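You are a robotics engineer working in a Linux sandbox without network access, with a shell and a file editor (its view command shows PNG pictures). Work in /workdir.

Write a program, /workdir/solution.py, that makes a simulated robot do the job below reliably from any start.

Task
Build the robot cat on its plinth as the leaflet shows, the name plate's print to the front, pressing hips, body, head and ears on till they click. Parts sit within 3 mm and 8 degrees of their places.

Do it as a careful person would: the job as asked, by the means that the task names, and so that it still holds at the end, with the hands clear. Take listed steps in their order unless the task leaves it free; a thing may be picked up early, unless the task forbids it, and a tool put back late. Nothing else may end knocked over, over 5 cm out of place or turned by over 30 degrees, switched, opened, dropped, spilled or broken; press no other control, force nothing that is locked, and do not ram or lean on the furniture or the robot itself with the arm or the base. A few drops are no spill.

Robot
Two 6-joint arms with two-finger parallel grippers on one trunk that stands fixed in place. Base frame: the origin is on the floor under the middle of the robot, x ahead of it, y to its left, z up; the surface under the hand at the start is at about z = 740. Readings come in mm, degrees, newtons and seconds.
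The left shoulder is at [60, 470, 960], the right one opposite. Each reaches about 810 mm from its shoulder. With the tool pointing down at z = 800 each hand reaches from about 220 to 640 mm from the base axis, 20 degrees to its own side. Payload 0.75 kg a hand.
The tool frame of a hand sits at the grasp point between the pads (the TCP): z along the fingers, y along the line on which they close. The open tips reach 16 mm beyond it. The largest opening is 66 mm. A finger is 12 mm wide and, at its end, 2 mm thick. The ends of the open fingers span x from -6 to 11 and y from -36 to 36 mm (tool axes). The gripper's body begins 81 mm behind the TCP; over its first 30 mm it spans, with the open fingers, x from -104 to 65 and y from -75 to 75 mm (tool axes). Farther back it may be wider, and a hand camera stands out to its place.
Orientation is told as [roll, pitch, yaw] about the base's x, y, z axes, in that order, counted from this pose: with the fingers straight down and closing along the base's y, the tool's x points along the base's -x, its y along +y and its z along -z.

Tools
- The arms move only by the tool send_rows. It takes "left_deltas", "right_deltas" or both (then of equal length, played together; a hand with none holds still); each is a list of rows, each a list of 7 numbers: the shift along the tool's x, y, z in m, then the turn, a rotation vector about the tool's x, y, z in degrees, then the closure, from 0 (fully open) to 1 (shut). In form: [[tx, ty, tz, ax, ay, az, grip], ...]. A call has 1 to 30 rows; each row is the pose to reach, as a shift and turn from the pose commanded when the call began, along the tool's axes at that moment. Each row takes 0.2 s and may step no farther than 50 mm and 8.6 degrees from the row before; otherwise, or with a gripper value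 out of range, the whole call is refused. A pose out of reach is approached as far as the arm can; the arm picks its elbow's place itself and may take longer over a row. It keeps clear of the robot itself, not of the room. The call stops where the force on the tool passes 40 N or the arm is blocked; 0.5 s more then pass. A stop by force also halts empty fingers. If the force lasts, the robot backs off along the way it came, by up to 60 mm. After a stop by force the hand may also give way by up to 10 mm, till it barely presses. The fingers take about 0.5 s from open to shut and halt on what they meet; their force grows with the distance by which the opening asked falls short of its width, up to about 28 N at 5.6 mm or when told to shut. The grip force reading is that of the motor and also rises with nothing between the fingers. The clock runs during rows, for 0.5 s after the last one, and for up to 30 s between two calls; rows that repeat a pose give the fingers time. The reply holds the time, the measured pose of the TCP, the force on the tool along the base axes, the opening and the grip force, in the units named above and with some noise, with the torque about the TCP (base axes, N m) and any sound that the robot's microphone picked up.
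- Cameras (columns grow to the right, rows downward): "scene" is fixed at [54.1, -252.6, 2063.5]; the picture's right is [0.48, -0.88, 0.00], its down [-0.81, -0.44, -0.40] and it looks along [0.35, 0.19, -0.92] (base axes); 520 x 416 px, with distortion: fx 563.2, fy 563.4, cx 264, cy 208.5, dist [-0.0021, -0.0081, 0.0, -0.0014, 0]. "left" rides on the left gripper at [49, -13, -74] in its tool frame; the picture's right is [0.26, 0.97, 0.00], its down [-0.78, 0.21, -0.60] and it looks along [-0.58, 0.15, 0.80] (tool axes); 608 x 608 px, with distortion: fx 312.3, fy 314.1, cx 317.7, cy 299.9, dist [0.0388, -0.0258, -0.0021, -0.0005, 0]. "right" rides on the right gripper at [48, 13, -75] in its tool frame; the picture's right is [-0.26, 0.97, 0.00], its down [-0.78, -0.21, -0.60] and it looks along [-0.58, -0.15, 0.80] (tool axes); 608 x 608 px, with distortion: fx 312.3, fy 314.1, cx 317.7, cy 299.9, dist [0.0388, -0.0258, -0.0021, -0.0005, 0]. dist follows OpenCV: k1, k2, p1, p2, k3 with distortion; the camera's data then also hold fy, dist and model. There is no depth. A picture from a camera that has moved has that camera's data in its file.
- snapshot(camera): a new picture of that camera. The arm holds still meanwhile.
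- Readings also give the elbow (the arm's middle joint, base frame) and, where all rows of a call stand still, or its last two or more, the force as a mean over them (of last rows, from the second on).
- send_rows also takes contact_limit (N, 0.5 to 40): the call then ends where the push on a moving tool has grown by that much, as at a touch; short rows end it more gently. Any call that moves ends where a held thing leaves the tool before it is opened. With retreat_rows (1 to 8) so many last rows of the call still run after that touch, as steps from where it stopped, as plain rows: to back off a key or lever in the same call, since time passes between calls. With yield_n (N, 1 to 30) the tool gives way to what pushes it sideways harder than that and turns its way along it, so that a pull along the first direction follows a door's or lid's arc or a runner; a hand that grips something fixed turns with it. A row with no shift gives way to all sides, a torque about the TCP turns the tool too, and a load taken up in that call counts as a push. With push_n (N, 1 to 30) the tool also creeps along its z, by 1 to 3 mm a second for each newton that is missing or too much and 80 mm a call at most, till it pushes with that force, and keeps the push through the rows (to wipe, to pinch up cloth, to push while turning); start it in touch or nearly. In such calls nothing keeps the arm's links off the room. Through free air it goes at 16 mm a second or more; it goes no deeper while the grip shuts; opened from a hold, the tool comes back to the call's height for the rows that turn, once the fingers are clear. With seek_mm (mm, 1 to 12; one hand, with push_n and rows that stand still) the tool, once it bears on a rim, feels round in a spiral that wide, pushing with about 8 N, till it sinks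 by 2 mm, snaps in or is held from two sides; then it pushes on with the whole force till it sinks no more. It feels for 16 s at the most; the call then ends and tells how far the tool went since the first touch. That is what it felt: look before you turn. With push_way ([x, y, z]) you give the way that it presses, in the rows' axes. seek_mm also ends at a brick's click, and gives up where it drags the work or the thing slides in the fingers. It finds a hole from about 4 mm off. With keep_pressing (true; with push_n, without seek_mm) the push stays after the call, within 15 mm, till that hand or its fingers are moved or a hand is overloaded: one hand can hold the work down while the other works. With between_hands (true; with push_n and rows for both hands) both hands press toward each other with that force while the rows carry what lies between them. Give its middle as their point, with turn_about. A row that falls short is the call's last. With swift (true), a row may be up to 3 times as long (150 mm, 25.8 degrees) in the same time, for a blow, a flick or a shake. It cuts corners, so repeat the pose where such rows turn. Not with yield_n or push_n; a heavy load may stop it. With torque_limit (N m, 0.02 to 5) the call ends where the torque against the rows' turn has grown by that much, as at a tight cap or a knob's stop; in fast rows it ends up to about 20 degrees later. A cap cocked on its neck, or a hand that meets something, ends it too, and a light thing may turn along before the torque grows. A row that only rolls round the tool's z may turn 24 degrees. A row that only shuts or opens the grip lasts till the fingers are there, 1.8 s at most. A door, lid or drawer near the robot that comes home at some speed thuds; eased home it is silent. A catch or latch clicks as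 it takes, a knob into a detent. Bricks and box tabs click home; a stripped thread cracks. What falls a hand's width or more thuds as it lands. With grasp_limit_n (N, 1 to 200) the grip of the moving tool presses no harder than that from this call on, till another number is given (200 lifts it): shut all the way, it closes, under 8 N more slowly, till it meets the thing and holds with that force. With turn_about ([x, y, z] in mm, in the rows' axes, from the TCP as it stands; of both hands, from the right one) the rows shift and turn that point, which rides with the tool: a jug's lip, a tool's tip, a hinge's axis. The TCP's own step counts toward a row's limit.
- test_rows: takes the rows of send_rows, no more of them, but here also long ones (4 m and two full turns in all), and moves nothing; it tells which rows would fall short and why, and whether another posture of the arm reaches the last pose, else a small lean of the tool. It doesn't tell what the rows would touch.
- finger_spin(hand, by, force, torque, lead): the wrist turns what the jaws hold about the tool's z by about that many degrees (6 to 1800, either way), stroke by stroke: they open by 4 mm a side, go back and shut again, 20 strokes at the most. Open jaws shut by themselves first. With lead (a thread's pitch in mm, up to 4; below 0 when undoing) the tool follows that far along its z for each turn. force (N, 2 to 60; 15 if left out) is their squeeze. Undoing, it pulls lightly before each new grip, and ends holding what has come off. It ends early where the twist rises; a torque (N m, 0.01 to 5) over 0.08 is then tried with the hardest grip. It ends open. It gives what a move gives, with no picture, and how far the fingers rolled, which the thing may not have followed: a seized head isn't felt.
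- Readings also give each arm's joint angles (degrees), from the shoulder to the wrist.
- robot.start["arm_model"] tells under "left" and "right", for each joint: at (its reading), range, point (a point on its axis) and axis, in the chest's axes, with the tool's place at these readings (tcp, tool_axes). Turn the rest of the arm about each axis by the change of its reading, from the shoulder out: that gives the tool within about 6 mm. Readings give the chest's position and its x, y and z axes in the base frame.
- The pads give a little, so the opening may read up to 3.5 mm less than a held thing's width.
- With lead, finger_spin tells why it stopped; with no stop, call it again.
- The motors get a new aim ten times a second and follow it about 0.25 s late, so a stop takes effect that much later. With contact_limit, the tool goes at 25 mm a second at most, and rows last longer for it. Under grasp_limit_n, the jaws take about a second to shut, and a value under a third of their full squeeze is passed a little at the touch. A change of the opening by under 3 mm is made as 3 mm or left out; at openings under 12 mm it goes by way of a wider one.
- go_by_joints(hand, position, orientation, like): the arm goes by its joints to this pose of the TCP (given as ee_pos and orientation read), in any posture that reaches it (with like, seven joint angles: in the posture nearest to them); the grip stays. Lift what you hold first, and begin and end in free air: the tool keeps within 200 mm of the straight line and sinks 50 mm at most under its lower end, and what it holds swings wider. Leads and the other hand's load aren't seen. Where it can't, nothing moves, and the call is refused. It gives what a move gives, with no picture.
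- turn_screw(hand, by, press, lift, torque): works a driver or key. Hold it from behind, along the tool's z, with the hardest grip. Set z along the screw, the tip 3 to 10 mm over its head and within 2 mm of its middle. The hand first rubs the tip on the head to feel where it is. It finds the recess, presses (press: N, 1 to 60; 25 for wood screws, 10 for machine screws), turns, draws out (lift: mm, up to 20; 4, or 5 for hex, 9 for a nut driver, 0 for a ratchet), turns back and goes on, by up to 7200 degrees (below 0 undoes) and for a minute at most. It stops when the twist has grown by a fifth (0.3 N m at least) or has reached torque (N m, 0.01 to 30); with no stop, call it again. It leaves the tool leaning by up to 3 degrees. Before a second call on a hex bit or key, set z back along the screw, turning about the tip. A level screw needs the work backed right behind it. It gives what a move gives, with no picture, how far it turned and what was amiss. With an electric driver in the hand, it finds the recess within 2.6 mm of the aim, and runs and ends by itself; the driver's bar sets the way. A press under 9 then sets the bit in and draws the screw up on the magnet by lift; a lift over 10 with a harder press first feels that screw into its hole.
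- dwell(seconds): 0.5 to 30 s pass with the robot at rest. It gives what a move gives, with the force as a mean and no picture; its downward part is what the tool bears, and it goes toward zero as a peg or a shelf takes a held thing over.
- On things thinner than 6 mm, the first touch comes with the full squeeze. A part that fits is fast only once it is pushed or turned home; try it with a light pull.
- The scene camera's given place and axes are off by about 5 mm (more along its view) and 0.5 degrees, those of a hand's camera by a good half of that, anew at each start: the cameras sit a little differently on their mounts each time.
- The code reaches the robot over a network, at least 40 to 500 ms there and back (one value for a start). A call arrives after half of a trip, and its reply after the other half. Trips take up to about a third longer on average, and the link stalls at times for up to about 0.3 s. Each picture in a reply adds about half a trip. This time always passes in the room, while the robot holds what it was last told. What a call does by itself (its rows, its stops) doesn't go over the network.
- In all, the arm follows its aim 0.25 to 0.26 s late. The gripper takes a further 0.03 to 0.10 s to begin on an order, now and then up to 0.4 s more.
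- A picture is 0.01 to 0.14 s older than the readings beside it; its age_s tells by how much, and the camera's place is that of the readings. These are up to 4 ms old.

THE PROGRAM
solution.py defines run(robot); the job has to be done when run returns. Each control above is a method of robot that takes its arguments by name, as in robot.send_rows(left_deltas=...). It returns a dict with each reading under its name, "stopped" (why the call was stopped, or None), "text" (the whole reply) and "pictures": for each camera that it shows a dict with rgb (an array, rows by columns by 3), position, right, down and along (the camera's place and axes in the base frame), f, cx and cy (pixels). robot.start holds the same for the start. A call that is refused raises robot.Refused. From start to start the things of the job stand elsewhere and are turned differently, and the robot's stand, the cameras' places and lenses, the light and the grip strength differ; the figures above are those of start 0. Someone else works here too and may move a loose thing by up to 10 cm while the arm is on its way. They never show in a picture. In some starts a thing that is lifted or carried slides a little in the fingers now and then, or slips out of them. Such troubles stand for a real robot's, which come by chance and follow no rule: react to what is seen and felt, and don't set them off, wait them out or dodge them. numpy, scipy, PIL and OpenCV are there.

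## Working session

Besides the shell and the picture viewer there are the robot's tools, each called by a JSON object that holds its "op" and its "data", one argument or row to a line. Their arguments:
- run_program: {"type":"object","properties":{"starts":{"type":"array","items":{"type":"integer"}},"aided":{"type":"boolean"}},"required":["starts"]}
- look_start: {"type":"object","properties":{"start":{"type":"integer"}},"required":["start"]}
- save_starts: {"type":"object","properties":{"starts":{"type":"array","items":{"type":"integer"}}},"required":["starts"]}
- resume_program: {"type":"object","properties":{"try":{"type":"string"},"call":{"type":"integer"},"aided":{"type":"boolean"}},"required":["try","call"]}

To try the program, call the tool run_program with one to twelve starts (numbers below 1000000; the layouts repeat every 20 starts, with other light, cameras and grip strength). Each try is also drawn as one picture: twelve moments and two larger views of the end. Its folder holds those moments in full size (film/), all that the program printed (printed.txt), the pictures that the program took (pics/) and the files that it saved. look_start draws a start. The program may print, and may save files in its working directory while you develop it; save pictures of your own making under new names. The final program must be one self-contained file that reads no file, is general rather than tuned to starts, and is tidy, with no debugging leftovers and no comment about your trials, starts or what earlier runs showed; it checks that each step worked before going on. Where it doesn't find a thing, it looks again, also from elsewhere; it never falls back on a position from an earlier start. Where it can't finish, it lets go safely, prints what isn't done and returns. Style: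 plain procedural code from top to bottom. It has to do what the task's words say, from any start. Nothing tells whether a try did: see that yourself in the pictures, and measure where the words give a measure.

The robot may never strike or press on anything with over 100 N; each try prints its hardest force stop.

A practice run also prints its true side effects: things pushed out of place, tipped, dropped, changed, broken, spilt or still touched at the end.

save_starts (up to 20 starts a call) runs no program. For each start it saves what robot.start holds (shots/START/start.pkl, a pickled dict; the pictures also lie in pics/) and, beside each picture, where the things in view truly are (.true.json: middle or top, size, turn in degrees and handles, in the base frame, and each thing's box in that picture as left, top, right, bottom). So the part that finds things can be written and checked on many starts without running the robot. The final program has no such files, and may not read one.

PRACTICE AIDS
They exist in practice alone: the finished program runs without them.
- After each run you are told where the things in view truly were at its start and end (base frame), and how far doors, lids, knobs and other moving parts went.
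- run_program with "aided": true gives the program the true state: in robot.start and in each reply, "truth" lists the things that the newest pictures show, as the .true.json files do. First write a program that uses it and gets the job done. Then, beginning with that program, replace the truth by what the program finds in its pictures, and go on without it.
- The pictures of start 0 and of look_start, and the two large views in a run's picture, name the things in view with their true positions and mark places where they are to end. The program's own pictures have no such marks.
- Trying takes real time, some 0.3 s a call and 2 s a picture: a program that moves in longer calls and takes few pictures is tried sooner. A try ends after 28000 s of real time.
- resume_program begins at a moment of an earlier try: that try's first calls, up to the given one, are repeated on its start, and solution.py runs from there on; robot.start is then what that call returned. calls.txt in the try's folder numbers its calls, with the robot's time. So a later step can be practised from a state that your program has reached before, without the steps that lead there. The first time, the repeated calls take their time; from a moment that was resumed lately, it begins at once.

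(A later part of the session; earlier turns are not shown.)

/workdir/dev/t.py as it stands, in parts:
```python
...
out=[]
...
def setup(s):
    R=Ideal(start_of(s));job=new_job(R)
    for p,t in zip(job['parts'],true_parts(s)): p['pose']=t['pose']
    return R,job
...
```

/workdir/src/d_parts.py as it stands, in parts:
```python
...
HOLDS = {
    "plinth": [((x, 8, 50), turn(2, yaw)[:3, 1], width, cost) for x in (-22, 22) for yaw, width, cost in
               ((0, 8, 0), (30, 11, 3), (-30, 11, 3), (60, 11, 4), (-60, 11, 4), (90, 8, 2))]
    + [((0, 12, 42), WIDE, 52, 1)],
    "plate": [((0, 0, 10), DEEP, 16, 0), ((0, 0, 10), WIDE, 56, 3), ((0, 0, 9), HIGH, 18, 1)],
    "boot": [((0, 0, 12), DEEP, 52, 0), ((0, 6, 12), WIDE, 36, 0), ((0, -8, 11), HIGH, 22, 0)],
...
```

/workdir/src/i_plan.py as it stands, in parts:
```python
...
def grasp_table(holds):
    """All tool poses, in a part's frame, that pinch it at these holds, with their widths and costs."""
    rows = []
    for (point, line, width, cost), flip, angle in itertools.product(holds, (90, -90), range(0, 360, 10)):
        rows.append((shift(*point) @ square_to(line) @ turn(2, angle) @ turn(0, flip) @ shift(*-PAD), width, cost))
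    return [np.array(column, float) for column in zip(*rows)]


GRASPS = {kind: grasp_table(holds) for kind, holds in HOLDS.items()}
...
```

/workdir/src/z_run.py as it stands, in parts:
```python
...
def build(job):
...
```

```bash
cd /workdir && cat dev/t.py && cat dev/build.py && cat dev/ed.py
```

```text
# planning feasibility with an ideal robot and no vision
exec(open('/workdir/dev/lib.py').read())
def see_held(*a): return True
def see_lying(*a): pass
def watch(*a): pass
def take_view(job,n): return dict(name=n,tool=tool_of(job['arms'][n]) if n!='scene' else None)
def sits(*a): return True
def see_stack(job,v,k,seat): return job['plinth']['pose']@seat
def press(job,*a): job['clicked']=True
def straighten(*a): pass
STIFFNESS*=1000
_sg=set_gap
W=[0]
def set_gap(job,arm,gap):
    _sg(job,arm,gap)
_gp=grasp_part
def grasp_part(job,part,c): W[0]=c['width'];_gp(job,part,c)
LAG[:]=0;LAG_SPREAD[:]=0
out=[]
def DEBUG(*a):
    if a[0]=='TAKE': out.append('%s %s%d/%d%s'%(a[1][:3],a[2][0].upper(),*a[4],'' if a[6] else '*'))
    if a[0]=='PULL': out.append('PULL-%s'%(a[1]))
    if a[0]=='STROKE': out.append('S')
def setup(s):
    R=Ideal(start_of(s));job=new_job(R)
    for p,t in zip(job['parts'],true_parts(s)): p['pose']=t['pose']
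    return R,job
if __name__=='__main__':
  for s in [int(a) for a in sys.argv[1:]] or range(20):
    R,job=setup(s);t0=time.time();out.clear()
    try:
        out.append(''.join(v['name'][0] for spot in SWEEP for v in look_at(job,np.r_[spot,TABLE],UP,290)))
        build(job);check_cat(job)
        out.append(''.join(v['name'][0] for spot in SWEEP for v in look_at(job,np.r_[spot,TABLE],UP,290)))
        for arm in job['arms'].values(): park(job,arm)
    except RuntimeError as e: out.append('FAIL '+str(e))
    print(s,round(time.time()-t0),round(R.t),' '.join(o for o in out if len(sys.argv)>1 or '/' not in o or '*' in o),flush=True)
import glob,sys,re
s=''.join(open(f).read() for f in sorted(glob.glob('/workdir/src/*.py')))
if len(sys.argv)>1 and sys.argv[1]=='final':
    s=re.sub(r'^ *(DEBUG|MARK)\(.*\n','',s,flags=re.M).rstrip()+'\n'
else:
    s+=open('/workdir/dev/rec.py').read()+''.join(open(f).read() for f in sys.argv[1:])+'\nrun=_wrap(run)\n'
    s+='_run=run\ndef run(robot): _run(robot)\n'
compile(s,'solution.py','exec');open('/workdir/solution.py','w').write(s);print(s.count('\n'),'lines')
def sub(f,a,b):
    f='/workdir/src/'+f if '/' not in f else f
    s=open(f).read();assert s.count(a)==1,(f,a,s.count(a));open(f,'w').write(s.replace(a,b))
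def put(f,name,text):
    """replace top-level function"""
    import re
    f='/workdir/src/'+f if '/' not in f else f
    s=open(f).read();i=s.index('def '+name+'(');m=re.search(r'\n\n\n|\n*\Z',s[i:]);j=i+m.start()
    open(f,'w').write(s[:i]+text.strip('\n')+s[j:] if text.strip() else s[:i]+s[j+3:])
```

```bash
cd /workdir && cat src/a_head.py src/i_plan.py src/j_carry.py
```

```text
"""Builds the robot cat on its plinth with two arms.

Both hands first look the kit over. Fitting solid models of the parts to those pictures
tells where the parts lie and what is amiss in the arms' readings. The plinth is then slid
to where both arms reach, and the parts go on in the leaflet's order, each checked in the
fingers, on its peg and in its seat. After a setback the table is looked over again.

Lengths are in mm, angles in degrees, poses are 4 x 4 matrices in the base frame.
A part's own frame sits in the middle of its underside: x to the right as seen
from the front, y to the back, z up. Its pose is None while its place is unknown,
and its seat, in the plinth's frame, is None until it has been put on.
"""
import itertools
import time

import cv2
import numpy as np
from scipy.spatial import ConvexHull

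TABLE = 740.0
UP = np.array([0.0, 0.0, 1.0])


# ---------------------------------------------------------------- poses

def shift(x, y, z):
    T = np.eye(4)
    T[:3, 3] = x, y, z
    return T


def turn(axis, degrees):
    c, s = np.cos(np.radians(degrees)), np.sin(np.radians(degrees))
    i, j = (axis + 1) % 3, (axis + 2) % 3
    T = np.eye(4)
    T[i, i] = T[j, j] = c
    T[i, j], T[j, i] = -s, s
    return T


def frame(x, y, z, origin):
    T = np.eye(4)
    T[:3] = np.array([x, y, z, origin]).T
    return T


def inverse(T):
    V = np.eye(4)
    V[:3, :3] = T[:3, :3].T
    V[:3, 3] = -T[:3, 3] @ T[:3, :3]
    return V


def apply(T, points):
    return np.asarray(points, float) @ T[:3, :3].T + T[:3, 3]


def unit(v):
    return v / (np.linalg.norm(v, axis=-1, keepdims=True) + 1e-12)


def motion(step, pivot):
    """The shift step[:3] with the rotation vector step[3:] about a pivot."""
    T = np.eye(4)
    T[:3, :3] = cv2.Rodrigues(np.radians(np.asarray(step[3:], float)))[0]
    T[:3, 3] = pivot - T[:3, :3] @ pivot + step[:3]
    return T


def step_to(A, B):
    """Shift and rotation vector that take pose A to pose B."""
    R = B[:3, :3] @ A[:3, :3].T
    return np.r_[B[:3, 3] - A[:3, 3], np.degrees(cv2.Rodrigues(R)[0].ravel())]


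def wrap(degrees):
    return (degrees + 180.0) % 360.0 - 180.0


def heading(v):
    return np.degrees(np.arctan2(v[1], v[0]))


# ---------------------------------------------------------------- choosing grasps

SPARE = 11.0
LIFT = 50.0
REGRASP_COST = 5.0
# Ways to slide a part: how far toward the arm, at what angle aside from that, and with what turn.
PULLS = sorted(itertools.product((70, 50, 30), range(-60, 61, 15), [0]), key=lambda w: -w[0] * np.cos(np.radians(w[1])))
TWISTS = [(0, 0, yaw) for yaw in (60, -50, 35, -25)]


def grasp_table(holds):
    """All tool poses, in a part's frame, that pinch it at these holds, with their widths and costs."""
    rows = []
    for (point, line, width, cost), flip, angle in itertools.product(holds, (90, -90), range(0, 360, 10)):
        rows.append((shift(*point) @ square_to(line) @ turn(2, angle) @ turn(0, flip) @ shift(*-PAD), width, cost))
    return [np.array(column, float) for column in zip(*rows)]


GRASPS = {kind: grasp_table(holds) for kind, holds in HOLDS.items()}
GRASPS_A_HOLD = 72


def grasp_costs(arm, table, pose, rise, boxes):
    """How awkward each grasp is for an arm with the part at a pose; infinite where it is out of reach or in the way."""
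    grasps, widths, own = table
    tools, costs = pose @ grasps, np.full(len(own), np.inf)
    low, high = joints_to(arm, tools), joints_to(arm, shift(0, 0, rise) @ tools)
    k = np.nonzero(in_range(low) & in_range(high) & (tools[:, 2, 2] < -0.3) & (np.abs(tools[:, 2, 1]) < 0.7))[0]
    k = k[in_range(joints_to(arm, backed_off(tools[k], LIFT)))]
    room = np.full(len(own), np.inf)
    for height in (0, 12, 30, 50, 76):
        if len(k):
            gaps = np.minimum(widths[k] + SPARE, WIDEST)
            room[k] = np.minimum(room[k], room_of(arm, backed_off(tools[k], height), gaps, boxes, 6.0))
            k = k[room[k] > 1]
    tilt = np.degrees(np.arccos(np.clip(-tools[k, 2, 2], -1, 1)))
    stretch, straight_wrist = np.maximum([42, 28] - np.minimum(low[k], high[k])[:, [2, 4]], 0).T
    costs[k] = (own[k] + (tilt / 30) ** 2 + (6 - room[k]) ** 2 / 12 + (stretch / 12) ** 2 + (straight_wrist / 12) ** 2
                + (low[k, 5] / 130) ** 2)
    return costs


def cost_table(job, part, table, poses, rise, boxes):
    """The costs of all grasps of both arms, a row for each pose."""
    waiting = {hand: arm_boxes(dict(job["arms"][OTHER[hand]], q=PARKED)) for hand in HANDS}
    costs = [grasp_costs(job["arms"][hand], table, pose, rise, boxes + waiting[hand] + boxes_of(part["model"], pose))
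             for pose in poses for hand in HANDS]
    return np.reshape(costs, (len(poses), 2 * len(table[0])))


def grasp_of(job, table, column):
    hand, k = divmod(column, len(table[0]))
    return dict(arm=job["arms"][HANDS[hand]], grasp=table[0][k], width=table[1][k])


def spare_poses(job, part, lies):
    """Poses for a part at clear places near it: two places that are handy for each arm, and one that both reach."""
    grid = WORK_AREA[::4, ::4].reshape(-1, 2)
    points = np.c_[grid, np.full(len(grid), TABLE + 8)][:, None]
    size = np.linalg.norm(part["model"]["points"] - part["model"]["middle"], axis=1).max()
    room = room_at(points, size, obstacles(job, [part])[1:] + job["reserved"], 60.0)
    reaches = [np.linalg.norm(grid - SHOULDER[hand][:2], axis=1) for hand in HANDS]
    spots = []
    for reach in reaches + reaches + [np.maximum(*reaches) - 60]:
        cost = (60 - room) / 12 + np.linalg.norm(grid - part["pose"][:2, 3], axis=1) / 100 + ((reach - 440) / 90) ** 2
        cost[(room < 12) | (reach > 600)] = np.inf
        for spot in spots:
            cost[np.linalg.norm(grid - spot, axis=1) < 60] = np.inf
        if np.isfinite(cost.min()):
            spots.append(grid[cost.argmin()])
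    return [shift(*spot, 0) @ turn(2, yaw) @ lie for spot in spots for lie in lies for yaw in range(0, 360, 30)]


def lowered(part, pose):
    """A pose shifted up or down till the part just touches the table."""
    return shift(0, 0, TABLE - apply(pose, part["model"]["points"])[:, 2].min()) @ pose


def settled(part, pose):
    """The pose into which a part sinks back when it is let go on an edge."""
    up = pose[:3, :3] @ max((lie[2, :3] for lie in RESTS[part["kind"]]), key=lambda way: way @ pose[2, :3])
    points = apply(pose, part["model"]["points"])
    tipping = np.r_[0, 0, 0, np.degrees(np.arcsin(np.cross(up, UP)))]
    return lowered(part, motion(tipping, points[points[:, 2].argmin()]) @ pose)


def plan_carry(job, part, goals, rise):
    """The first carry on the best way to take a part to one of the goals, by way of the table if need be, or None."""
    table, boxes = GRASPS[part["kind"]], obstacles(job, [part])
    starts, ends = alike(part, part["pose"]), list(goals)
    taking = cost_table(job, part, table, starts, LIFT, boxes)
    direct = 2 * cost_table(job, part, table, ends, rise, boxes)
    lies = RESTS[part["kind"]][:1 if max(pose[2, 2] for pose in starts) > 0.95 else None]
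    leans = [lowered(part, turn(axis, angle) @ shift(0, 0, -TABLE) @ lie)
             for lie in lies for axis in (0, 1) for angle in (-16, 16)]
    leaving, between = direct, direct[:0]
    for ways, enough in ((lies, taking.min() + direct.min() + REGRASP_COST), (leans[:4], 1000), (leans[4:], 1000)):
        if (taking.min(0) + leaving.min(0)).min() > enough and np.isfinite(taking.min() + direct.min()):
            stops = spare_poses(job, part, ways)
            ends, between = ends + stops, np.vstack([between, cost_table(job, part, table, stops, LIFT, boxes)])
            for _ in range(4):
                onward = (between + leaving.min(0)).min(1, keepdims=True) + REGRASP_COST
                leaving = np.vstack([direct, between + onward])
    totals = taking.min(0) + leaving.min(0) + np.repeat(part["tries"], GRASPS_A_HOLD)
    best = totals.argmin()
    if np.isinf(totals[best]):
        return None
    part["tries"][best // GRASPS_A_HOLD] += 1
    start, end = taking[:, best].argmin(), leaving[:, best].argmin()
    return dict(grasp_of(job, table, best), start=starts[start], end=ends[end], final=end < len(goals))


def pinches(part):
    """Grasps of each piece of a part from all round. It may turn in them, so they serve only to slide it."""
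    holds, model, R = [], part["model"], part["pose"][:3, :3]
    for solid, yaw, slope in itertools.product(model["solids"], range(0, 180, 15), (0, -18, 18)):
        line, along, up = (turn(2, yaw) @ turn(1, slope))[:3, :3].T @ R
        width, out = np.ptp(solid["points"] @ line), (solid["middle"] - model["middle"]) @ along
        if width < WIDEST - 7 and solid["colour"] == model["paint"]:
            rise = max(2, TABLE + 9 - apply(part["pose"], solid["middle"])[2])
            holds.append((solid["middle"] + up * rise + along * out / 7, line, width, abs(out) / 10 + abs(slope)))
    return grasp_table(holds)


def plan_pull(job, part, ways):
    """How to slide a part in the first of these ways that is free, or None."""
    table, boxes, start = pinches(part), obstacles(job, [part]), part["pose"]
    costs = cost_table(job, part, table, [start], LIFT, boxes)[0]
    for column in [k for k in np.argsort(costs)[:12] if np.isfinite(costs[k])]:
        pull = grasp_of(job, table, column)
        home = SHOULDER[pull["arm"]["hand"]] - middle_of(part)
        fingers = apply(pull["grasp"], PROBES + PROBE_WAYS * (pull["width"] + SPARE))
        points = np.vstack([part["model"]["dots"], fingers])
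        for length, aside, yaw in [way for way in ways if np.hypot(*home[:2]) > 560 or not way[0]]:
            step = np.r_[turn(2, heading(home) + aside)[:3, 0] * length, 0, 0, yaw]
            poses = np.array([motion(step * share, middle_of(part)) @ start for share in np.linspace(0, 1, 7)[1:]])
            reached = in_range(joints_to(pull["arm"], poses @ pull["grasp"])).all()
            if reached and room_at(placed(poses, points), 0, boxes[1:]).min() > 6:
                return dict(pull, start=start, end=poses[-1])
    return None


# ---------------------------------------------------------------- picking up and setting down

def see_held(job, arm, view):
    """Measures how the part sits in the fingers, where it may have slid or turned, and tells whether it is seen."""
    part, tool = arm["part"], tool_of(arm)
    across = tool[:3, 1]
    down = unit(across * across[2] - UP)
    axes = np.kron(np.eye(2), np.array([np.cross(across, down), across, down]).T)
    best = (None, -1.0, 0)
    for spread, angles in (([0.7, 0.4, 2.5, 0.7, 1.2, 0.7], [0]), ([3, 0.5, 3, 1.5, 6, 1.5], range(-180, 180, 15))):
        starts = [motion(np.r_[down * far, across * angle], apply(tool, PAD)) @ part["pose"]
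                  for far in (0, 5, 11) for angle in angles]
        fitted = max((fit_part(job, part, start, [view], axes * spread, 20) for start in starts), key=worth_of)
        best = fitted if fitted[1] > best[1] + 0.12 else best
        if best[1] > 0.68:
            break
    pose, share, count = best
    DEBUG("held", part["kind"], step_to(arm["hold"], inverse(tool) @ pose), np.array([share, count, arm["gap"]]), "SLID" * (len(angles) > 1), "pic", view["id"])
    if share < 0.55 or count < 15:
        return False
    part["pose"], arm["hold"] = pose, inverse(tool) @ pose
    return True


def check_hold(job, carry, view):
    arm = carry["arm"]
    if not see_held(job, arm, view):
        raise RuntimeError(f"the {arm['part']['kind']} is not seen in the fingers")
    slid = step_to(carry["grasp"] @ shift(*PAD), inverse(arm["hold"]) @ shift(*PAD))
    if np.linalg.norm(slid[:3]) > 8 or np.linalg.norm(slid[3:]) > 10:
        raise RuntimeError(f"the {arm['part']['kind']} has slid in the fingers")


def see_lying(job, part, view, poses):
    """Measures from close by where a part lies, which is expected at one of these poses."""
    fits = [fit_part(job, part, pose, [view], (3, 3, 0, 0, 0, 5), 20) for pose in poses]
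    pose, share, count = max(fits, key=worth_of)
    DEBUG("lying", part["kind"], step_to(part["pose"], pose)[[0, 1, 5]], round(share, 2), count, "pic", view["id"])
    if share < 0.55 or count < 15:
        raise RuntimeError(f"the {part['kind']} is not where it was")
    part["pose"] = pose


def grasp_part(job, part, carry):
    """Brings the fingers round a part and shuts them."""
    arm, grasp = carry["arm"], carry["grasp"]
    part["pose"] = carry["start"]
    park(job, job["arms"][OTHER[arm["hand"]]])
    set_gap(job, arm, carry["width"] + SPARE)
    above = way_out(arm, part["pose"] @ grasp, boxes_of(part["model"], part["pose"]), LIFT - 2)[-1]
    travel(job, arm, tool_at(arm, above))
    views = [take_view(job, "scene"), take_view(job, arm["hand"])]
    see_lying(job, part, views[1], [part["pose"]])
    watch(job, views)
    goal = part["pose"] @ grasp
    settle(job, arm, backed_off(goal, LIFT - 2), 3.0)
    miss = settle(job, arm, goal, 1.5)
    DEBUG("at grasp", step_to(goal, tool_of(arm)))
    if miss > 4:
        raise RuntimeError(f"the fingers do not get round the {part['kind']}")
    set_gap(job, arm, 0)
    DEBUG("shut", step_to(goal, tool_of(arm)), "gap", arm["gap"], "of", carry["width"])
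    off = step_to(np.eye(4), inverse(tool_of(arm)) @ goal) * [1, 0, 1, 0, 1, 0]
    arm.update(part=part, hold=motion(off, np.zeros(3)) @ inverse(grasp), width=arm["gap"], origin=part["pose"])
    if arm["gap"] < EMPTY:
        raise RuntimeError(f"the fingers missed the {part['kind']}")


def pick_up(job, part, carry):
    arm = carry["arm"]
    grasp_part(job, part, carry)
    if not -5 < arm["gap"] - carry["width"] < 2.5:
        raise RuntimeError(f"the {part['kind']} sits askew in the fingers")
    arm["aloft"] = True
    move(job, arm, shift(0, 0, max(LIFT - 2, HOVER[part["kind"]] * on_plinth(job, part))) @ tool_of(arm))
    check_hold(job, carry, take_view(job, arm["hand"]))


def let_go(job, arm):
    """Opens the fingers and draws them back into free air."""
    if arm["grip"] == 1:
        arm["aloft"] = False
        bear_on(job, arm, -1.0 * UP)
        arm["part"] = None
        set_gap(job, arm, arm["gap"] + SPARE + 1)
    follow(job, arm, way_out(arm, tool_of(arm), obstacles(job), 36))


def set_down(job, arm, pose):
    part = arm["part"]
    travel(job, arm, shift(0, 0, LIFT - 15) @ pose @ inverse(arm["hold"]))
    see_held(job, arm, take_view(job, arm["hand"]))
    goal = pose @ inverse(arm["hold"])
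    move(job, arm, shift(0, 0, 6) @ goal)
    move(job, arm, goal, 3.0, -2.0 * UP)
    DEBUG("set down", step_to(goal, tool_of(arm)))
    let_go(job, arm)
    part["pose"] = settled(part, pose)
    see_lying(job, part, take_view(job, arm["hand"]), [part["pose"]])


def put_back(job, arm):
    """Sets the carried part down at a clear place, in whichever way suits how it sits in the fingers."""
    part = arm["part"]
    boxes = obstacles(job, [part])
    follow(job, arm, way_out(arm, tool_of(arm), boxes, 0))
    poses = spare_poses(job, part, RESTS[part["kind"]]) + [arm["origin"]]
    table = [inverse(arm["hold"])[None], np.array([arm["gap"] + 1]), np.zeros(1)]
    costs = [grasp_costs(arm, table, pose, LIFT, boxes)[0] + 10 * (pose[2, 2] < 0.95) for pose in poses]
    set_down(job, arm, poses[np.argmin(costs)] if np.isfinite(min(costs)) else arm["origin"])


def free_hands(job):
    """Leaves both hands empty and in free air."""
    for arm in job["arms"].values():
        if arm["aloft"]:
            put_back(job, arm)
        elif arm["grip"] == 1 or room_along(arm, [arm["q"]], obstacles(job))[0] < 30:
            let_go(job, arm)
```

```bash
cd /workdir && cat src/k_fetch.py src/l_build.py src/z_run.py
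```

```text
# ---------------------------------------------------------------- bringing things within reach

WORKPLACE = shift(390, 0, TABLE) @ turn(2, -90)


def slide(job, part, pull):
    """Slides a part over the table, and sees where it has got to."""
    arm = pull["arm"]
    grasp_part(job, part, pull)
    start = part["pose"]
    move(job, arm, pull["end"] @ inverse(start) @ tool_of(arm), 10.0, np.zeros(3))
    DEBUG("slid", step_to(pull["end"], part["pose"]), arm["gap"])
    let_go(job, arm)
    part["pose"] = motion(step_to(start, part["pose"]) * [1, 1, 0, 0, 0, 1], start[:3, 3]) @ start
    pinch = apply(part["pose"] @ pull["grasp"], PAD)
    turned = [motion([0, 0, 0, 0, 0, yaw], pinch) @ part["pose"] for yaw in range(-72, 73, 8)]
    see_lying(job, part, take_view(job, arm["hand"]), turned)


def clear_space(job, boxes, keep):
    """Moves the loose parts that stand in these boxes elsewhere, and tells whether there were any."""
    inside = [part for part in neighbours(job, keep) if part["seat"] is None
              and room_at(apply(part["pose"], part["model"]["points"])[None], 0, boxes)[0] < 0]
    job["reserved"] = boxes
    for part in sorted(inside, key=lambda part: part["pose"][0, 3]):
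        places = spare_poses(job, part, RESTS[part["kind"]][:1])
        if not places:
            raise RuntimeError(f"there is no room to put the {part['kind']} aside")
        carry = take(job, part, places, LIFT)
        set_down(job, carry["arm"], carry["end"])
    job["reserved"] = []
    return bool(inside)


def bring_in_reach(job, part):
    """Pulls a part that no good grasp reaches nearer, or clears the way to it, or else turns it where it lies."""
    pull = plan_pull(job, part, PULLS)
    if not pull and not job["reserved"]:
        home = min((SHOULDER[hand] - middle_of(part) for hand in HANDS), key=np.linalg.norm)
        lane = shift(*middle_of(part)[:2], TABLE) @ turn(2, heading(home))
        for half in (40, 70, 100):
            if clear_space(job, [box(lane, (-half / 2, -half, 0), (100 + half, half, 100))], part):
                return
    pull = pull or plan_pull(job, part, TWISTS)
    if not pull:
        raise RuntimeError(f"the {part['kind']} cannot be grasped where it lies")
    DEBUG("PULL", part["kind"], pull["arm"]["hand"], step_to(pull["start"], pull["end"])[[0, 1, 5]])
    slide(job, part, pull)


def take(job, part, goals, rise):
    """Gets a part into a hand in such a way that it can go to one of the goals, and returns that carry."""
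    for _ in range(10):
        carry = plan_carry(job, part, goals, rise)
        if not carry:
            bring_in_reach(job, part)
            continue
        DEBUG("TAKE", part["kind"], carry["arm"]["hand"], carry["width"], [round(np.degrees(np.arccos(-(carry[k] @ carry["grasp"])[2, 2]*.99999))) for k in ("start", "end")], 0, carry["final"])
        pick_up(job, part, carry)
        if carry["final"]:
            return carry
        set_down(job, carry["arm"], carry["end"])
    raise RuntimeError(f"no good grasp of the {part['kind']} was found")


def place_plinth(job):
    """Slides the plinth, stroke by stroke, to where both arms reach all round the cat."""
    plinth, table = job["plinth"], GRASPS["plinth"]
    for _ in range(10):
        start = plinth["pose"]
        way = step_to(start, WORKPLACE)
        left = max(np.linalg.norm(way[:2]), 2.5 * abs(way[5]))
        if left < 20:
            return
        poses = [motion(way * share, start[:3, 3]) @ start for share in np.linspace(min(40 / left, 1), 1, 5)]
        clear_space(job, [box(pose, (-90, -80, 0), (90, 80, 40)) for pose in poses], plinth)
        end = motion(way * min(75 / left, 1 + 8 / left), start[:3, 3]) @ start
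        costs = cost_table(job, plinth, table, [start, end], LIFT, obstacles(job, [plinth])).sum(0)
        if np.isinf(costs.min()):
            raise RuntimeError("the plinth cannot be grasped")
        DEBUG("STROKE", way[[0, 1, 5]], costs.min())
        slide(job, plinth, dict(grasp_of(job, table, costs.argmin()), start=start, end=end))
    raise RuntimeError("the plinth does not come along")


# ---------------------------------------------------------------- putting parts on

def see_stack(job, view, kind, seat):
    """Fits the plinth with all that is on it to a view, most closely what bears this kind of part.

    Returns the seat's pose as this view has it.
    """
    plinth = job["plinth"]
    expected = plinth["pose"] @ seat
    free = {"stack": freedom(expected[:3, 3], (1.8, 1.8, 0.5, 0.2, 0.2, 1.0))}
    items = [dict(item_of(part), free=free, weight=1.0 if part["kind"] == BEARER[kind] else 0.25)
             for part in stack_of(job)]
    items += [item_of(part) for part in neighbours(job, None, plinth["pose"][:3, 3], 300.0) if part["seat"] is None]
    result = fit([view], items, 14)
    support, count = result["support"].sum(), result["count"].sum()
    change = step_to(expected, result["poses"][0] @ seat)
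    DEBUG("stack", change, round(support / max(count, 1), 2), count, "pic", view["id"])
    if support < 0.45 * count:
        if count > 60:
            raise RuntimeError("the plinth is not where it was")
        return expected
    move_stack(job, motion(change * [1, 1, 0, 0, 0, 1], expected[:3, 3]) @ plinth["pose"])
    return result["poses"][0] @ seat


def engage(job, carry, seat):
    """Brings the held part onto the tip of its peg, and returns the tool pose at which it will be home."""
    arm = carry["arm"]
    kind = arm["part"]["kind"]
    for offset in ((0, 0), (0, 0), (1.5, 0), (-1.5, 0), (0, 1.5), (0, -1.5)):
        view = take_view(job, arm["hand"])
        check_hold(job, carry, view)
        home = shift(*offset, 0) @ see_stack(job, view, kind, seat) @ inverse(arm["hold"])
        settle(job, arm, shift(0, 0, HOVER[kind] - 2) @ home, 2.5)
        miss = settle(job, arm, shift(0, 0, DEPTH[kind] + 3.5) @ home, 0.8)
        DEBUG("above", step_to(shift(0, 0, DEPTH[kind] + 3.5) @ home, tool_of(arm)))
        for force in (1.0, 3.0) if miss < 2.5 else ():
            move(job, arm, shift(0, 0, DEPTH[kind] - 7) @ home, 2.5, -force * UP)
            x, y, z = step_to(shift(0, 0, DEPTH[kind]) @ home, tool_of(arm))[:3]
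            DEBUG("tried", step_to(shift(0, 0, DEPTH[kind]) @ home, tool_of(arm)))
            if np.hypot(x, y) > 4.5:
                break
            if z < -4.5:
                return home
        move(job, arm, shift(0, 0, HOVER[kind]) @ home)
    raise RuntimeError(f"the {kind} does not find its peg")


def lower(job, arm, home):
    """Slides the engaged part down its peg, as far as a light push takes it."""
    left = 6.5 if arm["part"]["kind"] in CLICKS else 1.5
    for force in (1, 5, 10):
        x, y, z = step_to(home, tool_of(arm))[:3]
        if force > 1 and z < left:
            break
        move(job, arm, shift(x, y, min(z - 2, 0)) @ home, np.clip(z / 5, 0.8, 5), -force * UP)
        DEBUG("pushed", force, step_to(home, tool_of(arm)), job["clicked"])


def press(job, arm, home, way):
    """Presses the part on harder and harder till it clicks, or the fingers slide on it."""
    for force in (12, 15, 18, 20, 22, 24, 26, 28, 30, 32, 34):
        if job["clicked"] or tool_of(arm)[2, 3] < home[2, 3] - 6:
            break
        try:
            bear_on(job, arm, force * way)
        except RuntimeError as trouble:
            print("While pressing,", trouble)
        DEBUG("pressed", force, step_to(home, tool_of(arm)), job["clicked"])


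def straighten(job, arm, home, way):
    """Pressing may tip the stack within its play: eases it back while holding it down."""
    aside = np.zeros(2)
    for _ in range(3):
        off = step_to(home, tool_of(arm))[:2]
        if np.linalg.norm(off) < 1.1:
            break
        aside -= 1.1 * unit(off)
        bear_on(job, arm, 12 * way + np.r_[aside, 0])
        DEBUG("eased", aside, step_to(home, tool_of(arm)))


def at_seat(part, pose, at):
    off = step_to(at, pose)
    askew = np.linalg.norm(off[3:5] if part["kind"] == "leg" else off[3:])
    return np.hypot(*off[:2]) < 2.5 and abs(off[2]) < 2.2 and askew < 5


def sits(job, part, at, views):
    """Whether the views show a part at its seat."""
    pose, share, count = fit_part(job, part, at, views, (0.6, 0.6, 3, 1, 1, 2), 16)
    DEBUG("SITS", part["kind"], step_to(at, pose), round(share, 2), count, "pic", views[0]["id"], TRUE(job, part, inverse(job["plinth"]["pose"]) @ at))
    return share > 0.5 and count > 10 and at_seat(part, pose, at)


def put_on(job, part, seat):
    """Takes a part to its seat, presses it home and checks it."""
    kind, plinth = part["kind"], job["plinth"]
    carry = take(job, part, alike(part, plinth["pose"] @ seat), HOVER[kind] + 3)
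    arm, seat = carry["arm"], inverse(plinth["pose"]) @ carry["end"]
    travel(job, arm, shift(0, 0, HOVER[kind]) @ carry["end"] @ inverse(arm["hold"]))
    MARK(job, "hover " + kind)
    job["clicked"] = False
    home = engage(job, carry, seat)
    arm["aloft"] = False
    try:
        lower(job, arm, home)
        if kind in CLICKS:
            # Off the cat's middle the push leans inward, so that it does not tip what bears the part.
            way = -unit(100 * UP + seat[0, 3] * plinth["pose"][:3, 0])
            press(job, arm, home, way)
            straighten(job, arm, home, way)
    finally:
        if kind in CLICKS and job["clicked"]:
            part["seat"] = seat
    let_go(job, arm)
    part["pose"] = plinth["pose"] @ seat
    if kind in CLICKS and part["seat"] is None:
        raise RuntimeError(f"the {kind} has not clicked")
    view = take_view(job, arm["hand"])
    if not sits(job, part, see_stack(job, view, kind, seat), [view]) and kind not in CLICKS:
        views = [view for side in (-1, 1)
                 for view in look_at(job, middle_of(part), plinth["pose"][:3, :3] @ [side, -1, 1], 170)]
        if not sits(job, part, plinth["pose"] @ seat, views):
            raise RuntimeError(f"the {kind} does not sit in its place")
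    part.update(seat=seat, pose=plinth["pose"] @ seat)


def add_part(job, kind, seat):
    """Puts on the loose part of a kind that lies most to the seat's side, unless one has fallen onto the plinth."""
    loose = [part for part in neighbours(job, None) if part["kind"] == kind and part["seat"] is None]
    if not loose:
        raise RuntimeError(f"the {kind} is not found")
    at, side = job["plinth"]["pose"] @ seat, job["plinth"]["pose"][:3, 0] * np.sign(seat[0, 3])
    part = max(loose, key=lambda part: (on_plinth(job, part), middle_of(part) @ side))
    if kind not in CLICKS and any(at_seat(part, pose, at) for pose in alike(part, part["pose"])):
        part.update(seat=seat, pose=at)
    else:
        put_on(job, part, seat)


# ---------------------------------------------------------------- the job

MOST_SETBACKS = 7


def new_job(robot):
    kinds, pictures = ["plinth"] + [kind for kind, _ in STEPS], robot.start["pictures"]
    parts = [dict(kind=kind, model=model, pose=None, seat=np.eye(4) if kind == "plinth" else None,
                  alarms=0, tries=np.zeros(2 * len(HOLDS[kind])))
             for kind, model in MODELS.items() for _ in range(kinds.count(kind))]
    return dict(robot=robot, arms={hand: new_arm(robot.start, hand) for hand in HANDS}, parts=parts, plinth=parts[0],
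                gains={name: white_balance(picture) for name, picture in pictures.items()},
                scene=camera_reading(pictures["scene"]), reserved=[], clicked=False, surveyed=False, setbacks=0)


def steps_left(job):
    return STEPS[len(stack_of(job)) - 1:]


def build(job):
    if len(stack_of(job)) == 1:
        place_plinth(job)
    for kind, seat in steps_left(job):
        MARK(job, "next " + kind)
        add_part(job, kind, seat)
        job["setbacks"] = 0


def check_cat(job):
    """Looks the finished cat over from three sides, and returns the parts that are not seen in their places."""
    pose = job["plinth"]["pose"]
    views = [view for side in ([-1, 0.3, 0.6], [0, -1, 0.5], [1, 0.3, 0.6])
             for view in look_at(job, apply(pose, 125 * UP), pose[:3, :3] @ side, 260)]
    return [part["kind"] for part in stack_of(job) if not sits(job, part, part["pose"], views)]


def run(robot):
    job, doubtful = new_job(robot), []
    while job["setbacks"] < MOST_SETBACKS:
        try:
            free_hands(job)
            take_stock(job)
            MARK(job, "stock")
            build(job)
            doubtful = check_cat(job)
            break
        except Exception as trouble:
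            print("Setback:", trouble)
            MARK(job, "SETBACK " + str(trouble))
            job.update(setbacks=job["setbacks"] + 1, reserved=[])
    try:
        free_hands(job)
        for arm in job["arms"].values():
            park(job, arm)
    except Exception as trouble:
        print("The hands are not clear:", trouble)
    if steps_left(job):
        print("Not put on:", ", ".join(kind for kind, _ in steps_left(job)))
    elif doubtful:
        print("Put on, but not seen in place at the end:", ", ".join(doubtful))
    else:
        print("The cat is built.")
```

```bash
cd /workdir && cat src/f_robot.py src/g_paths.py
```

```text
# ---------------------------------------------------------------- driving the soft joints

JOINT_LOW = np.array([-60.0, -80.0, 24.0, -165.0, 10.0, -165.0])
JOINT_HIGH = np.array([110.0, 68.8, 160.0, 165.0, 120.0, 165.0])
JOINT_STOP = np.array([174.0, 69.8, 177.0, 174.0, 125.5, 174.0])
STIFFNESS = np.array([1.5, 3.0, 3.0, 1.5, 1.5, 0.5])
EMPTY = 3.0
# Link, mass in kg and centre of the arm's heavy pieces.
MASSES = [(1, 0.8, (20, 0, 200)), (2, 0.75, (0, 0, 180)), (4, 0.12, (0, 0, 45)), (6, 0.62, (-15, 0, -100))]
# By how much each joint misses its command: through friction, for each N m of weight, and always.
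# These are first guesses with their spreads; every free move improves them.
LAG = np.array([[0.17, 0, 0], [1.12, 0.2, 0], [0.43, 0.11, 0], [0.17, 0.7, 0], [0.26, 0.2, 0], [0.2, 0.3, 0]])
LAG_SPREAD = np.array([[0.06, 0, 0.03], [0.2, 0.06, 0.3], [0.12, 0.06, 0.3], [0.06, 0.3, 0.1], [0.08, 0.2, 0.15],
                       [0.08, 0.2, 0.05]])


def tool_reading(reply, hand):
    roll, pitch, yaw = reply[hand + "_orientation"]
    return shift(*reply[hand + "_ee_pos"]) @ turn(2, yaw) @ turn(1, pitch) @ turn(0, roll) @ turn(1, 180)


def camera_reading(picture):
    T = frame(picture["right"], picture["down"], picture["along"], picture["position"])
    u, _, v = np.linalg.svd(T[:3, :3])
    T[:3, :3] = u @ v
    return T


def new_arm(start, hand):
    """An arm's state. Its errors are those of its six joints, of its base and of its camera's mount."""
    tool = tool_reading(start, hand)
    q = joints_for(hand, tool)
    return dict(hand=hand, q=q, command=q, grip=0.0, gap=start[hand + "_finger_gap"],
                part=None, hold=None, width=0.0, origin=None, aloft=False,
                errors=np.zeros(18), mount=inverse(tool) @ camera_reading(start["pictures"][hand]),
                lag=LAG.copy(), lag_doubt=np.array([np.diag(spread ** 2) for spread in LAG_SPREAD]))


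def base_of(arm):
    return motion(arm["errors"][6:12], SHOULDER[arm["hand"]])


def tool_at(arm, q):
    return base_of(arm) @ links(arm["hand"], q + arm["errors"][:6])[-1]


def tool_of(arm):
    return tool_at(arm, arm["q"])


def eye_of(arm):
    return motion(arm["errors"][12:], arm["mount"][:3, 3]) @ arm["mount"]


def joints_to(arm, T):
    """The joint readings at which the tool truly has these poses."""
    return joints_for(arm["hand"], inverse(base_of(arm)) @ T) - arm["errors"][:6]


def in_range(q):
    return ((q > JOINT_LOW) & (q < JOINT_HIGH)).all(-1)


def torques(hand, q, loads):
    """Joint torques in N m from loads (link, point in its frame, force)."""
    frames, s = np.array(links(hand, q)), -SIDE[hand]
    axes = frames[np.arange(6), :3, [2, 1, 1, 2, 1, 2]] * np.array([s, 1, 1, s, 1, s])[:, None]
    return sum((np.cross(apply(frames[link], point) - frames[:6, :3, 3], force) * axes).sum(1) * (np.arange(6) <= link)
               for link, point, force in loads) / 1000


def lag_terms(arm, q, way):
    weight = torques(arm["hand"], q, [(link, centre, -9.81 * mass * UP) for link, mass, centre in MASSES])
    return np.c_[-way, weight, np.ones(6)]


def command_for(arm, q, way, push=(0, 0, 0)):
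    """The command that brings joints moving this way to q, with the finger pads pushing so."""
    give = torques(arm["hand"], q, [(6, PAD, np.array(push, float))]) / STIFFNESS
    return np.minimum(q - (lag_terms(arm, q, way) * arm["lag"]).sum(1) + give, JOINT_STOP)


def learn_lag(arm, way):
    """Improves the lag of the joints that have just moved freely."""
    for j, terms in enumerate(lag_terms(arm, arm["q"], way)):
        if abs(way[j]) == 1:
            doubt = arm["lag_doubt"][j]
            gain = doubt @ terms / (terms @ doubt @ terms + 0.14 ** 2)
            arm["lag"][j] += gain * np.clip(arm["q"][j] - arm["command"][j] - terms @ arm["lag"][j], -0.6, 0.6)
            doubt += np.diag(LAG_SPREAD[j] ** 2) / 300 - np.outer(gain, terms @ doubt)


def take_reading(arm, tool):
    q = joints_for(arm["hand"], tool)
    if np.isfinite(q).all():
        arm["q"] = q
    if arm["part"]:
        arm["part"]["pose"] = tool_of(arm) @ arm["hold"]


def listen(job, reply):
    job["clicked"] |= "snap" in reply["text"] or "click" in reply["text"]


def take_reply(job, reply):
    for hand, arm in job["arms"].items():
        arm.update(q=np.delete(reply[hand + "_joint angles"], 2), gap=reply[hand + "_finger_gap"])
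        take_reading(arm, tool_reading(reply, hand))
    listen(job, reply)


def fix_command(job, arm):
    """Rows count from the commanded pose, which is unsure at first and after a stop: sets it outright."""
    command = command_for(arm, arm["q"], np.zeros(6))
    T = links(arm["hand"], command)[-1] @ turn(1, 180)
    angles = np.degrees([np.arctan2(T[2, 1], T[2, 2]), -np.arcsin(T[2, 0]), np.arctan2(T[1, 0], T[0, 0])])
    reply = job["robot"].go_by_joints(hand=arm["hand"], position=T[:3, 3].tolist(), orientation=angles.tolist(),
                                      like=np.insert(arm["q"], 2, 0.0).tolist())
    take_reply(job, reply)
    arm["command"] = arm["q"] if reply["stopped"] else command


def send(job, arm, commands):
    """Plays joint commands, one a row unless they lie too far apart."""
    hand, rows = arm["hand"], []
    for a, b in zip([arm["command"]] + commands, commands):
        step = step_to(links(hand, a)[-1], links(hand, b)[-1])
        count = 1 + int(max(np.linalg.norm(step[:3]) / 46, np.linalg.norm(step[3:]) / 7.5))
        rows += list(np.linspace(a, b, count + 1)[1:])
    for first in range(0, len(rows), 22):
        back = inverse(links(hand, arm["command"])[-1])
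        steps = [step_to(np.eye(4), back @ links(hand, q)[-1]) for q in rows[first:first + 22]]
        deltas = [np.r_[step[:3] / 1000, step[3:], arm["grip"]].tolist() for step in steps]
        reply = job["robot"].send_rows(**{hand + "_deltas": deltas})
        arm["command"] = rows[first + len(steps) - 1]
        take_reply(job, reply)
        stopped = reply["stopped"] or "out of reach" in reply["text"]
        if stopped:
            arm["command"] = arm["q"]
            fix_command(job, arm)
        if arm["aloft"] and arm["gap"] < max(arm["width"] - 5, EMPTY):
            part, arm["part"], arm["aloft"] = arm["part"], None, False
            part["pose"] = None
            raise RuntimeError(f"the {part['kind']} has slipped out of the fingers")
        if stopped:
            raise RuntimeError(f"the {hand} arm was stopped short")


def follow(job, arm, path, push=None):
    """Takes the joints along a path, leading each by its friction. A push grows along it; None means free air."""
    last, way, commands = arm["q"], np.zeros(6), []
    for share, q in zip(np.linspace(0, 1, len(path) + 1)[1:], path):
        if not np.isfinite(q).all():
            raise RuntimeError(f"the {arm['hand']} arm cannot reach that far")
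        new_way = np.clip(way + (q - last) / 0.2, -1, 1)
        if abs(new_way[1] - way[1]) > 0.8:
            commands.append(command_for(arm, last, new_way))
        commands.append(command_for(arm, q, new_way, np.zeros(3) if push is None else share * push))
        last, way = q, new_way
    far = np.abs(path[-1] - arm["q"]) > 0.5
    send(job, arm, commands)
    if push is None:
        learn_lag(arm, way * far)


def straight(arm, start, end, pace):
    """The joint path of a straight move, at so many mm a row."""
    step = step_to(start, end)
    count = 1 + int(max(np.linalg.norm(step[:3]), 5 * np.linalg.norm(step[3:])) / pace)
    return [joints_to(arm, motion(step * share, start[:3, 3]) @ start) for share in np.linspace(0, 1, count + 1)[1:]]


def move(job, arm, goal, pace=12.0, push=None):
    follow(job, arm, straight(arm, tool_of(arm), goal, pace), push)


def settle(job, arm, goal, within):
    """Moves to a pose, corrects till the readings are that near to it, and returns how far off they end."""
    for tries_left in range(5, -1, -1):
        miss = np.linalg.norm(step_to(tool_of(arm), goal) * [1, 1, 0.5, 0.7, 0.7, 0.7])
        if miss < within or not tries_left:
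            return miss
        move(job, arm, goal)


def bear_on(job, arm, push):
    """Lets the motors push the tool from where it is. Some of the force goes into their friction."""
    commands = list(np.linspace(arm["command"], command_for(arm, arm["q"], np.zeros(6), push), 4))
    send(job, arm, commands[1:] + commands[-1:])


def set_gap(job, arm, gap):
    arm["grip"] = float(np.clip(1 - gap / WIDEST, 0, 1))
    send(job, arm, [arm["command"]] * 3)


# ---------------------------------------------------------------- keeping clear of things

# The table, the robot's own stand, and the far edge of the work area, where the leaflet leans.
ROOM = [box(np.eye(4), (0, -1500, 0), (1500, 1500, TABLE)), box(np.eye(4), (-300, -700, 700), (215, 700, 835)),
        box(shift(755, 0, TABLE) @ turn(1, 23), (0, -170, 0), (300, 430, 330))]
PARKED = np.array([66.0, -26.0, 121.0, 0.0, 85.0, 0.0])


def boxes_of(model, pose):
    squared = [(pose @ solid["slant"], solid["points"] @ solid["slant"][:3, :3]) for solid in model["solids"]]
    return [box(T, points.min(0), points.max(0)) for T, points in squared]


def arm_boxes(arm):
    frames = [base_of(arm) @ T for T in links(arm["hand"], arm["q"] + arm["errors"][:6])]
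    return ([box(frames[1], (-40, -50, -40), (95, 50, 335)), box(frames[2], (-40, -50, -30), (40, 50, 320)),
             box(frames[6], (-25, -60, -81), (28, 60, 16))] + [box(frames[6], *ends) for ends in HOUSING])


def obstacles(job, without=()):
    parts = [part for part in job["parts"] if part["pose"] is not None and not any(part is other for other in without)]
    return ROOM + [b for part in parts for b in boxes_of(part["model"], part["pose"])]


def room_at(points, needs, boxes, most=40.0):
    """For each set of points, how far it stays from the boxes, up to a limit."""
    room = np.full(len(points), most)
    middles = points.mean(1)
    reach = np.linalg.norm(points - middles[:, None], axis=2).max(1) + np.max(needs)
    for into, half in boxes:
        near = np.linalg.norm(np.maximum(np.abs(apply(into, middles)) - half, 0), axis=1) < reach + room
        if near.any():
            x, y, z = np.abs(into[:3, :3] @ points[near].reshape(-1, 3).T + into[:3, 3:]) - half[:, None]
            inside = np.minimum(np.maximum(np.maximum(x, y), z), 0)
            apart = np.sqrt(sum(np.maximum(d, 0) ** 2 for d in (x, y, z))) + inside
            room[near] = np.minimum(room[near], (apart.reshape(near.sum(), -1) - needs).min(1))
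    return room


def placed(poses, points):
    """Points (one set, or one for each pose) as they lie at each of these poses."""
    return points @ poses[:, :3, :3].transpose(0, 2, 1) + poses[:, None, :3, 3]


def room_of(arm, tools, gaps, boxes, most=40.0):
    """How far the gripper and the forearm stay from the boxes at each tool pose."""
    pitch, roll = np.radians(np.nan_to_num(joints_to(arm, tools))[:, 4:].T * [[1], [-SIDE[arm["hand"]]]])
    back = np.c_[np.sin(pitch) * np.cos(roll), -np.sin(pitch) * np.sin(roll), -np.cos(pitch)]
    forearm = back[:, None] * np.arange(30.0, FOREARM, 30)[:, None] - HAND_LENGTH * UP
    probes = PROBES + PROBE_WAYS * np.reshape(gaps, (-1, 1, 1))
    return np.minimum(room_at(placed(tools, probes), PROBE_ROOM, boxes, most),
                      room_at(placed(tools, forearm), 50, boxes, most))


def room_along(arm, path, boxes):
    """How far the arm and what it holds stay from the boxes along a joint path."""
    tools = np.array([tool_at(arm, q) for q in path])
    room = room_of(arm, tools, arm["gap"], boxes)
    if arm["part"]:
        return np.minimum(room, room_at(placed(tools @ arm["hold"], arm["part"]["model"]["dots"][::3]), 0, boxes))
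    return room


def raised(arm, T, up, inward=0.0, reach=590.0):
    """The joints for a pose lifted so far, and drawn toward the shoulder at least as far as the reach demands."""
    wrist = apply(T, [0, 0, -HAND_LENGTH]) + UP * up - apply(base_of(arm), SHOULDER[arm["hand"]])
    out = np.hypot(*wrist[:2])
    inward = max(inward, out - np.sqrt(max(reach ** 2 - wrist[2] ** 2, 0)))
    return joints_to(arm, shift(*(-wrist[:2] / out * inward), up) @ T)


def backed_off(tools, distance):
    """Tool poses moved within the plane of their fingers' faces: up, and also back where they lean far over."""
    y, z, above = tools[..., :3, 1], tools[..., :3, 2], tools.copy()
    above[..., :3, 3] += unit(UP - y * y[..., 2:] - z * np.clip(30 * (0.72 + z[..., 2:]), 0, 2)) * distance
    return above


def way_out(arm, T, boxes, least):
    """The joint path that backs the tool off from a pose till the fingers are free to open and shut."""
    path = []
    for distance in range(12, 300, 12):
        q = raised(arm, backed_off(T, distance), 0, 0, 601.0)
        if path and distance > least and not in_range(q):
            break
        path.append(q)
        room = min(room_along(dict(arm, gap=gap), [q], boxes)[0] for gap in np.linspace(0, WIDEST, 4))
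        if distance >= least and room > 12:
            break
    return path


def swing(arm, a, b):
    """The joint path from one posture to another, in rows at full pace."""
    marks = [tool_at(arm, q) for q in np.linspace(a, b, 5)]
    steps = np.array([step_to(u, v) for u, v in zip(marks, marks[1:])])
    rows = 4 * max(np.linalg.norm(steps[:, :3], axis=1).max() / 36, np.linalg.norm(steps[:, 3:], axis=1).max() / 7)
    return list(np.linspace(a, b, int(rows) + 2)[1:])


def travel(job, arm, goal, margin=22.0):
    """Goes to a pose by the lowest way that keeps clear of everything."""
    boxes = obstacles(job, [arm["part"]]) + arm_boxes(job["arms"][OTHER[arm["hand"]]])
    start, end = tool_of(arm), joints_to(arm, goal)
    if not in_range(end):
        raise RuntimeError(f"the {arm['hand']} arm cannot reach that far")
    detours = []
    for q, T in ((arm["q"], start), (end, goal)):
        least = min(margin, room_along(arm, [q], boxes)[0] - 3)
        vias = [(up + inward, inward, raised(arm, T, up, inward))
                for up in (25, 60, 110, 170, 240) for inward in (0, 80, 160)]
        detours.append([(0, q, least)] + [(cost, via, margin) for cost, inward, via in vias if in_range(via)
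                                          and room_along(arm, np.linspace(q, via, 2 + cost // 25), boxes).min()
                                          >= (least if inward else min(least, 2))])
    for first, second in sorted(itertools.product(*detours), key=lambda pair: pair[0][0] + pair[1][0]):
        between = np.linspace(first[1], second[1], 2 * len(swing(arm, first[1], second[1])) + 1)
        grown = 3.0 * np.arange(len(between))
        needed = np.minimum(margin, np.minimum(first[2] + grown, second[2] + grown[::-1]))
        if (room_along(arm, between, boxes) >= needed).all():
            stops = [arm["q"]] + [via[1] for via in (first, second) if via[0]] + [end]
            path = [q for a, b in zip(stops, stops[1:]) for q in swing(arm, a, b)]
            before = path[-2] if len(path) > 1 else arm["q"]
            return follow(job, arm, path[:-1] + [0.3 * before + 0.7 * end, end])
    if margin < 6:
        raise RuntimeError(f"the {arm['hand']} arm finds no free way")
    return travel(job, arm, goal, margin / 2)


def pointing(position, azimuth, tilt, roll=0.0):
    """The tool pose whose fingers lean from straight down toward an azimuth."""
    return shift(*position) @ turn(2, azimuth) @ turn(1, 180 - tilt) @ turn(2, roll)


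def park(job, arm):
    """Takes an arm out of the other's way and out of the scene camera's view of the work."""
    if np.abs(arm["q"] - PARKED).max() > 4:
        travel(job, arm, tool_at(arm, PARKED))
```

```bash
cd /workdir && cat > dev/th.py <<'EOF'
# which holds are chosen for the head, for several costs of the hold by the ear pegs
src=open('/workdir/dev/t.py').read().split("if __name__")[0]
exec(src)
import copy
def DEBUG(*a):
    if a[0]=='TAKE' and a[1]=='head': out.append('%s w%d %d/%d%s'%(a[2][0].upper(),a[3],*a[4],'' if a[6] else '*'))
    if a[0]=='PULL' and a[1]=='head': out.append('PULL')
cost=float(sys.argv[1])
HOLDS['head'][1]=HOLDS['head'][1][:3]+(cost,)
GRASPS['head']=grasp_table(HOLDS['head'])
for s in range(20):
    R,job=setup(s);t0=time.time();out.clear()
    try: build(job)
    except RuntimeError as e: out.append('FAIL '+str(e))
    print(cost,s,round(time.time()-t0),round(R.t),' | '.join(out),flush=True)
EOF
export OMP_NUM_THREADS=1 OPENBLAS_NUM_THREADS=1
(timeout 560 python dev/th.py 3 > /tmp/th3.txt 2>&1 &) ; timeout 560 python dev/th.py 10 > /tmp/th10.txt 2>&1; sleep 5; cat /tmp/th3.txt /tmp/th10.txt
```

```text
3.0 0 14 495 R w52 20/20
3.0 1 18 573 R w52 30/30
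3.0 2 12 486 R w52 20/20
3.0 3 18 530 R w48 20/20
3.0 4 14 462 R w48 20/20
3.0 5 14 508 R w48 20/20
3.0 6 15 518 R w48 20/20
3.0 7 18 525 R w48 20/20
3.0 8 18 520 R w48 20/20
3.0 9 14 472 R w48 30/30
3.0 10 13 525 R w52 30/30
3.0 11 13 500 R w48 30/30
3.0 12 19 545 R w48 20/20
3.0 13 13 493 R w52 30/30
3.0 14 16 563 R w52 30/30
3.0 15 14 487 R w48 20/20
3.0 16 13 495 R w48 40/40* | R w52 10/10
3.0 17 13 494 R w52 20/20
3.0 18 12 499 R w52 30/30
3.0 19 14 511 R w48 40/40* | R w52 10/10
10.0 0 14 495 R w52 20/20
10.0 1 18 573 R w52 30/30
10.0 2 12 486 R w52 20/20
10.0 3 19 556 R w48 20/20* | L w52 20/20
10.0 4 14 484 R w48 20/20* | R w52 10/10
10.0 5 15 529 R w48 20/20* | R w52 10/10
10.0 6 16 539 R w48 20/20* | R w52 10/10
10.0 7 18 547 R w48 10/10* | L w52 20/20
10.0 8 19 541 R w48 20/20* | R w52 10/10
10.0 9 14 494 R w48 30/30* | R w52 10/10
10.0 10 13 525 R w52 30/30
10.0 11 14 522 R w48 30/30* | R w52 10/10
10.0 12 19 566 R w48 20/20* | R w52 10/10
10.0 13 13 493 R w52 30/30
10.0 14 15 563 R w52 30/30
10.0 15 15 507 R w48 20/20* | R w52 10/10
10.0 16 13 495 R w48 40/40* | R w52 10/10
10.0 17 13 494 R w52 20/20
10.0 18 12 499 R w52 30/30
10.0 19 14 511 R w48 40/40* | R w52 10/10
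```

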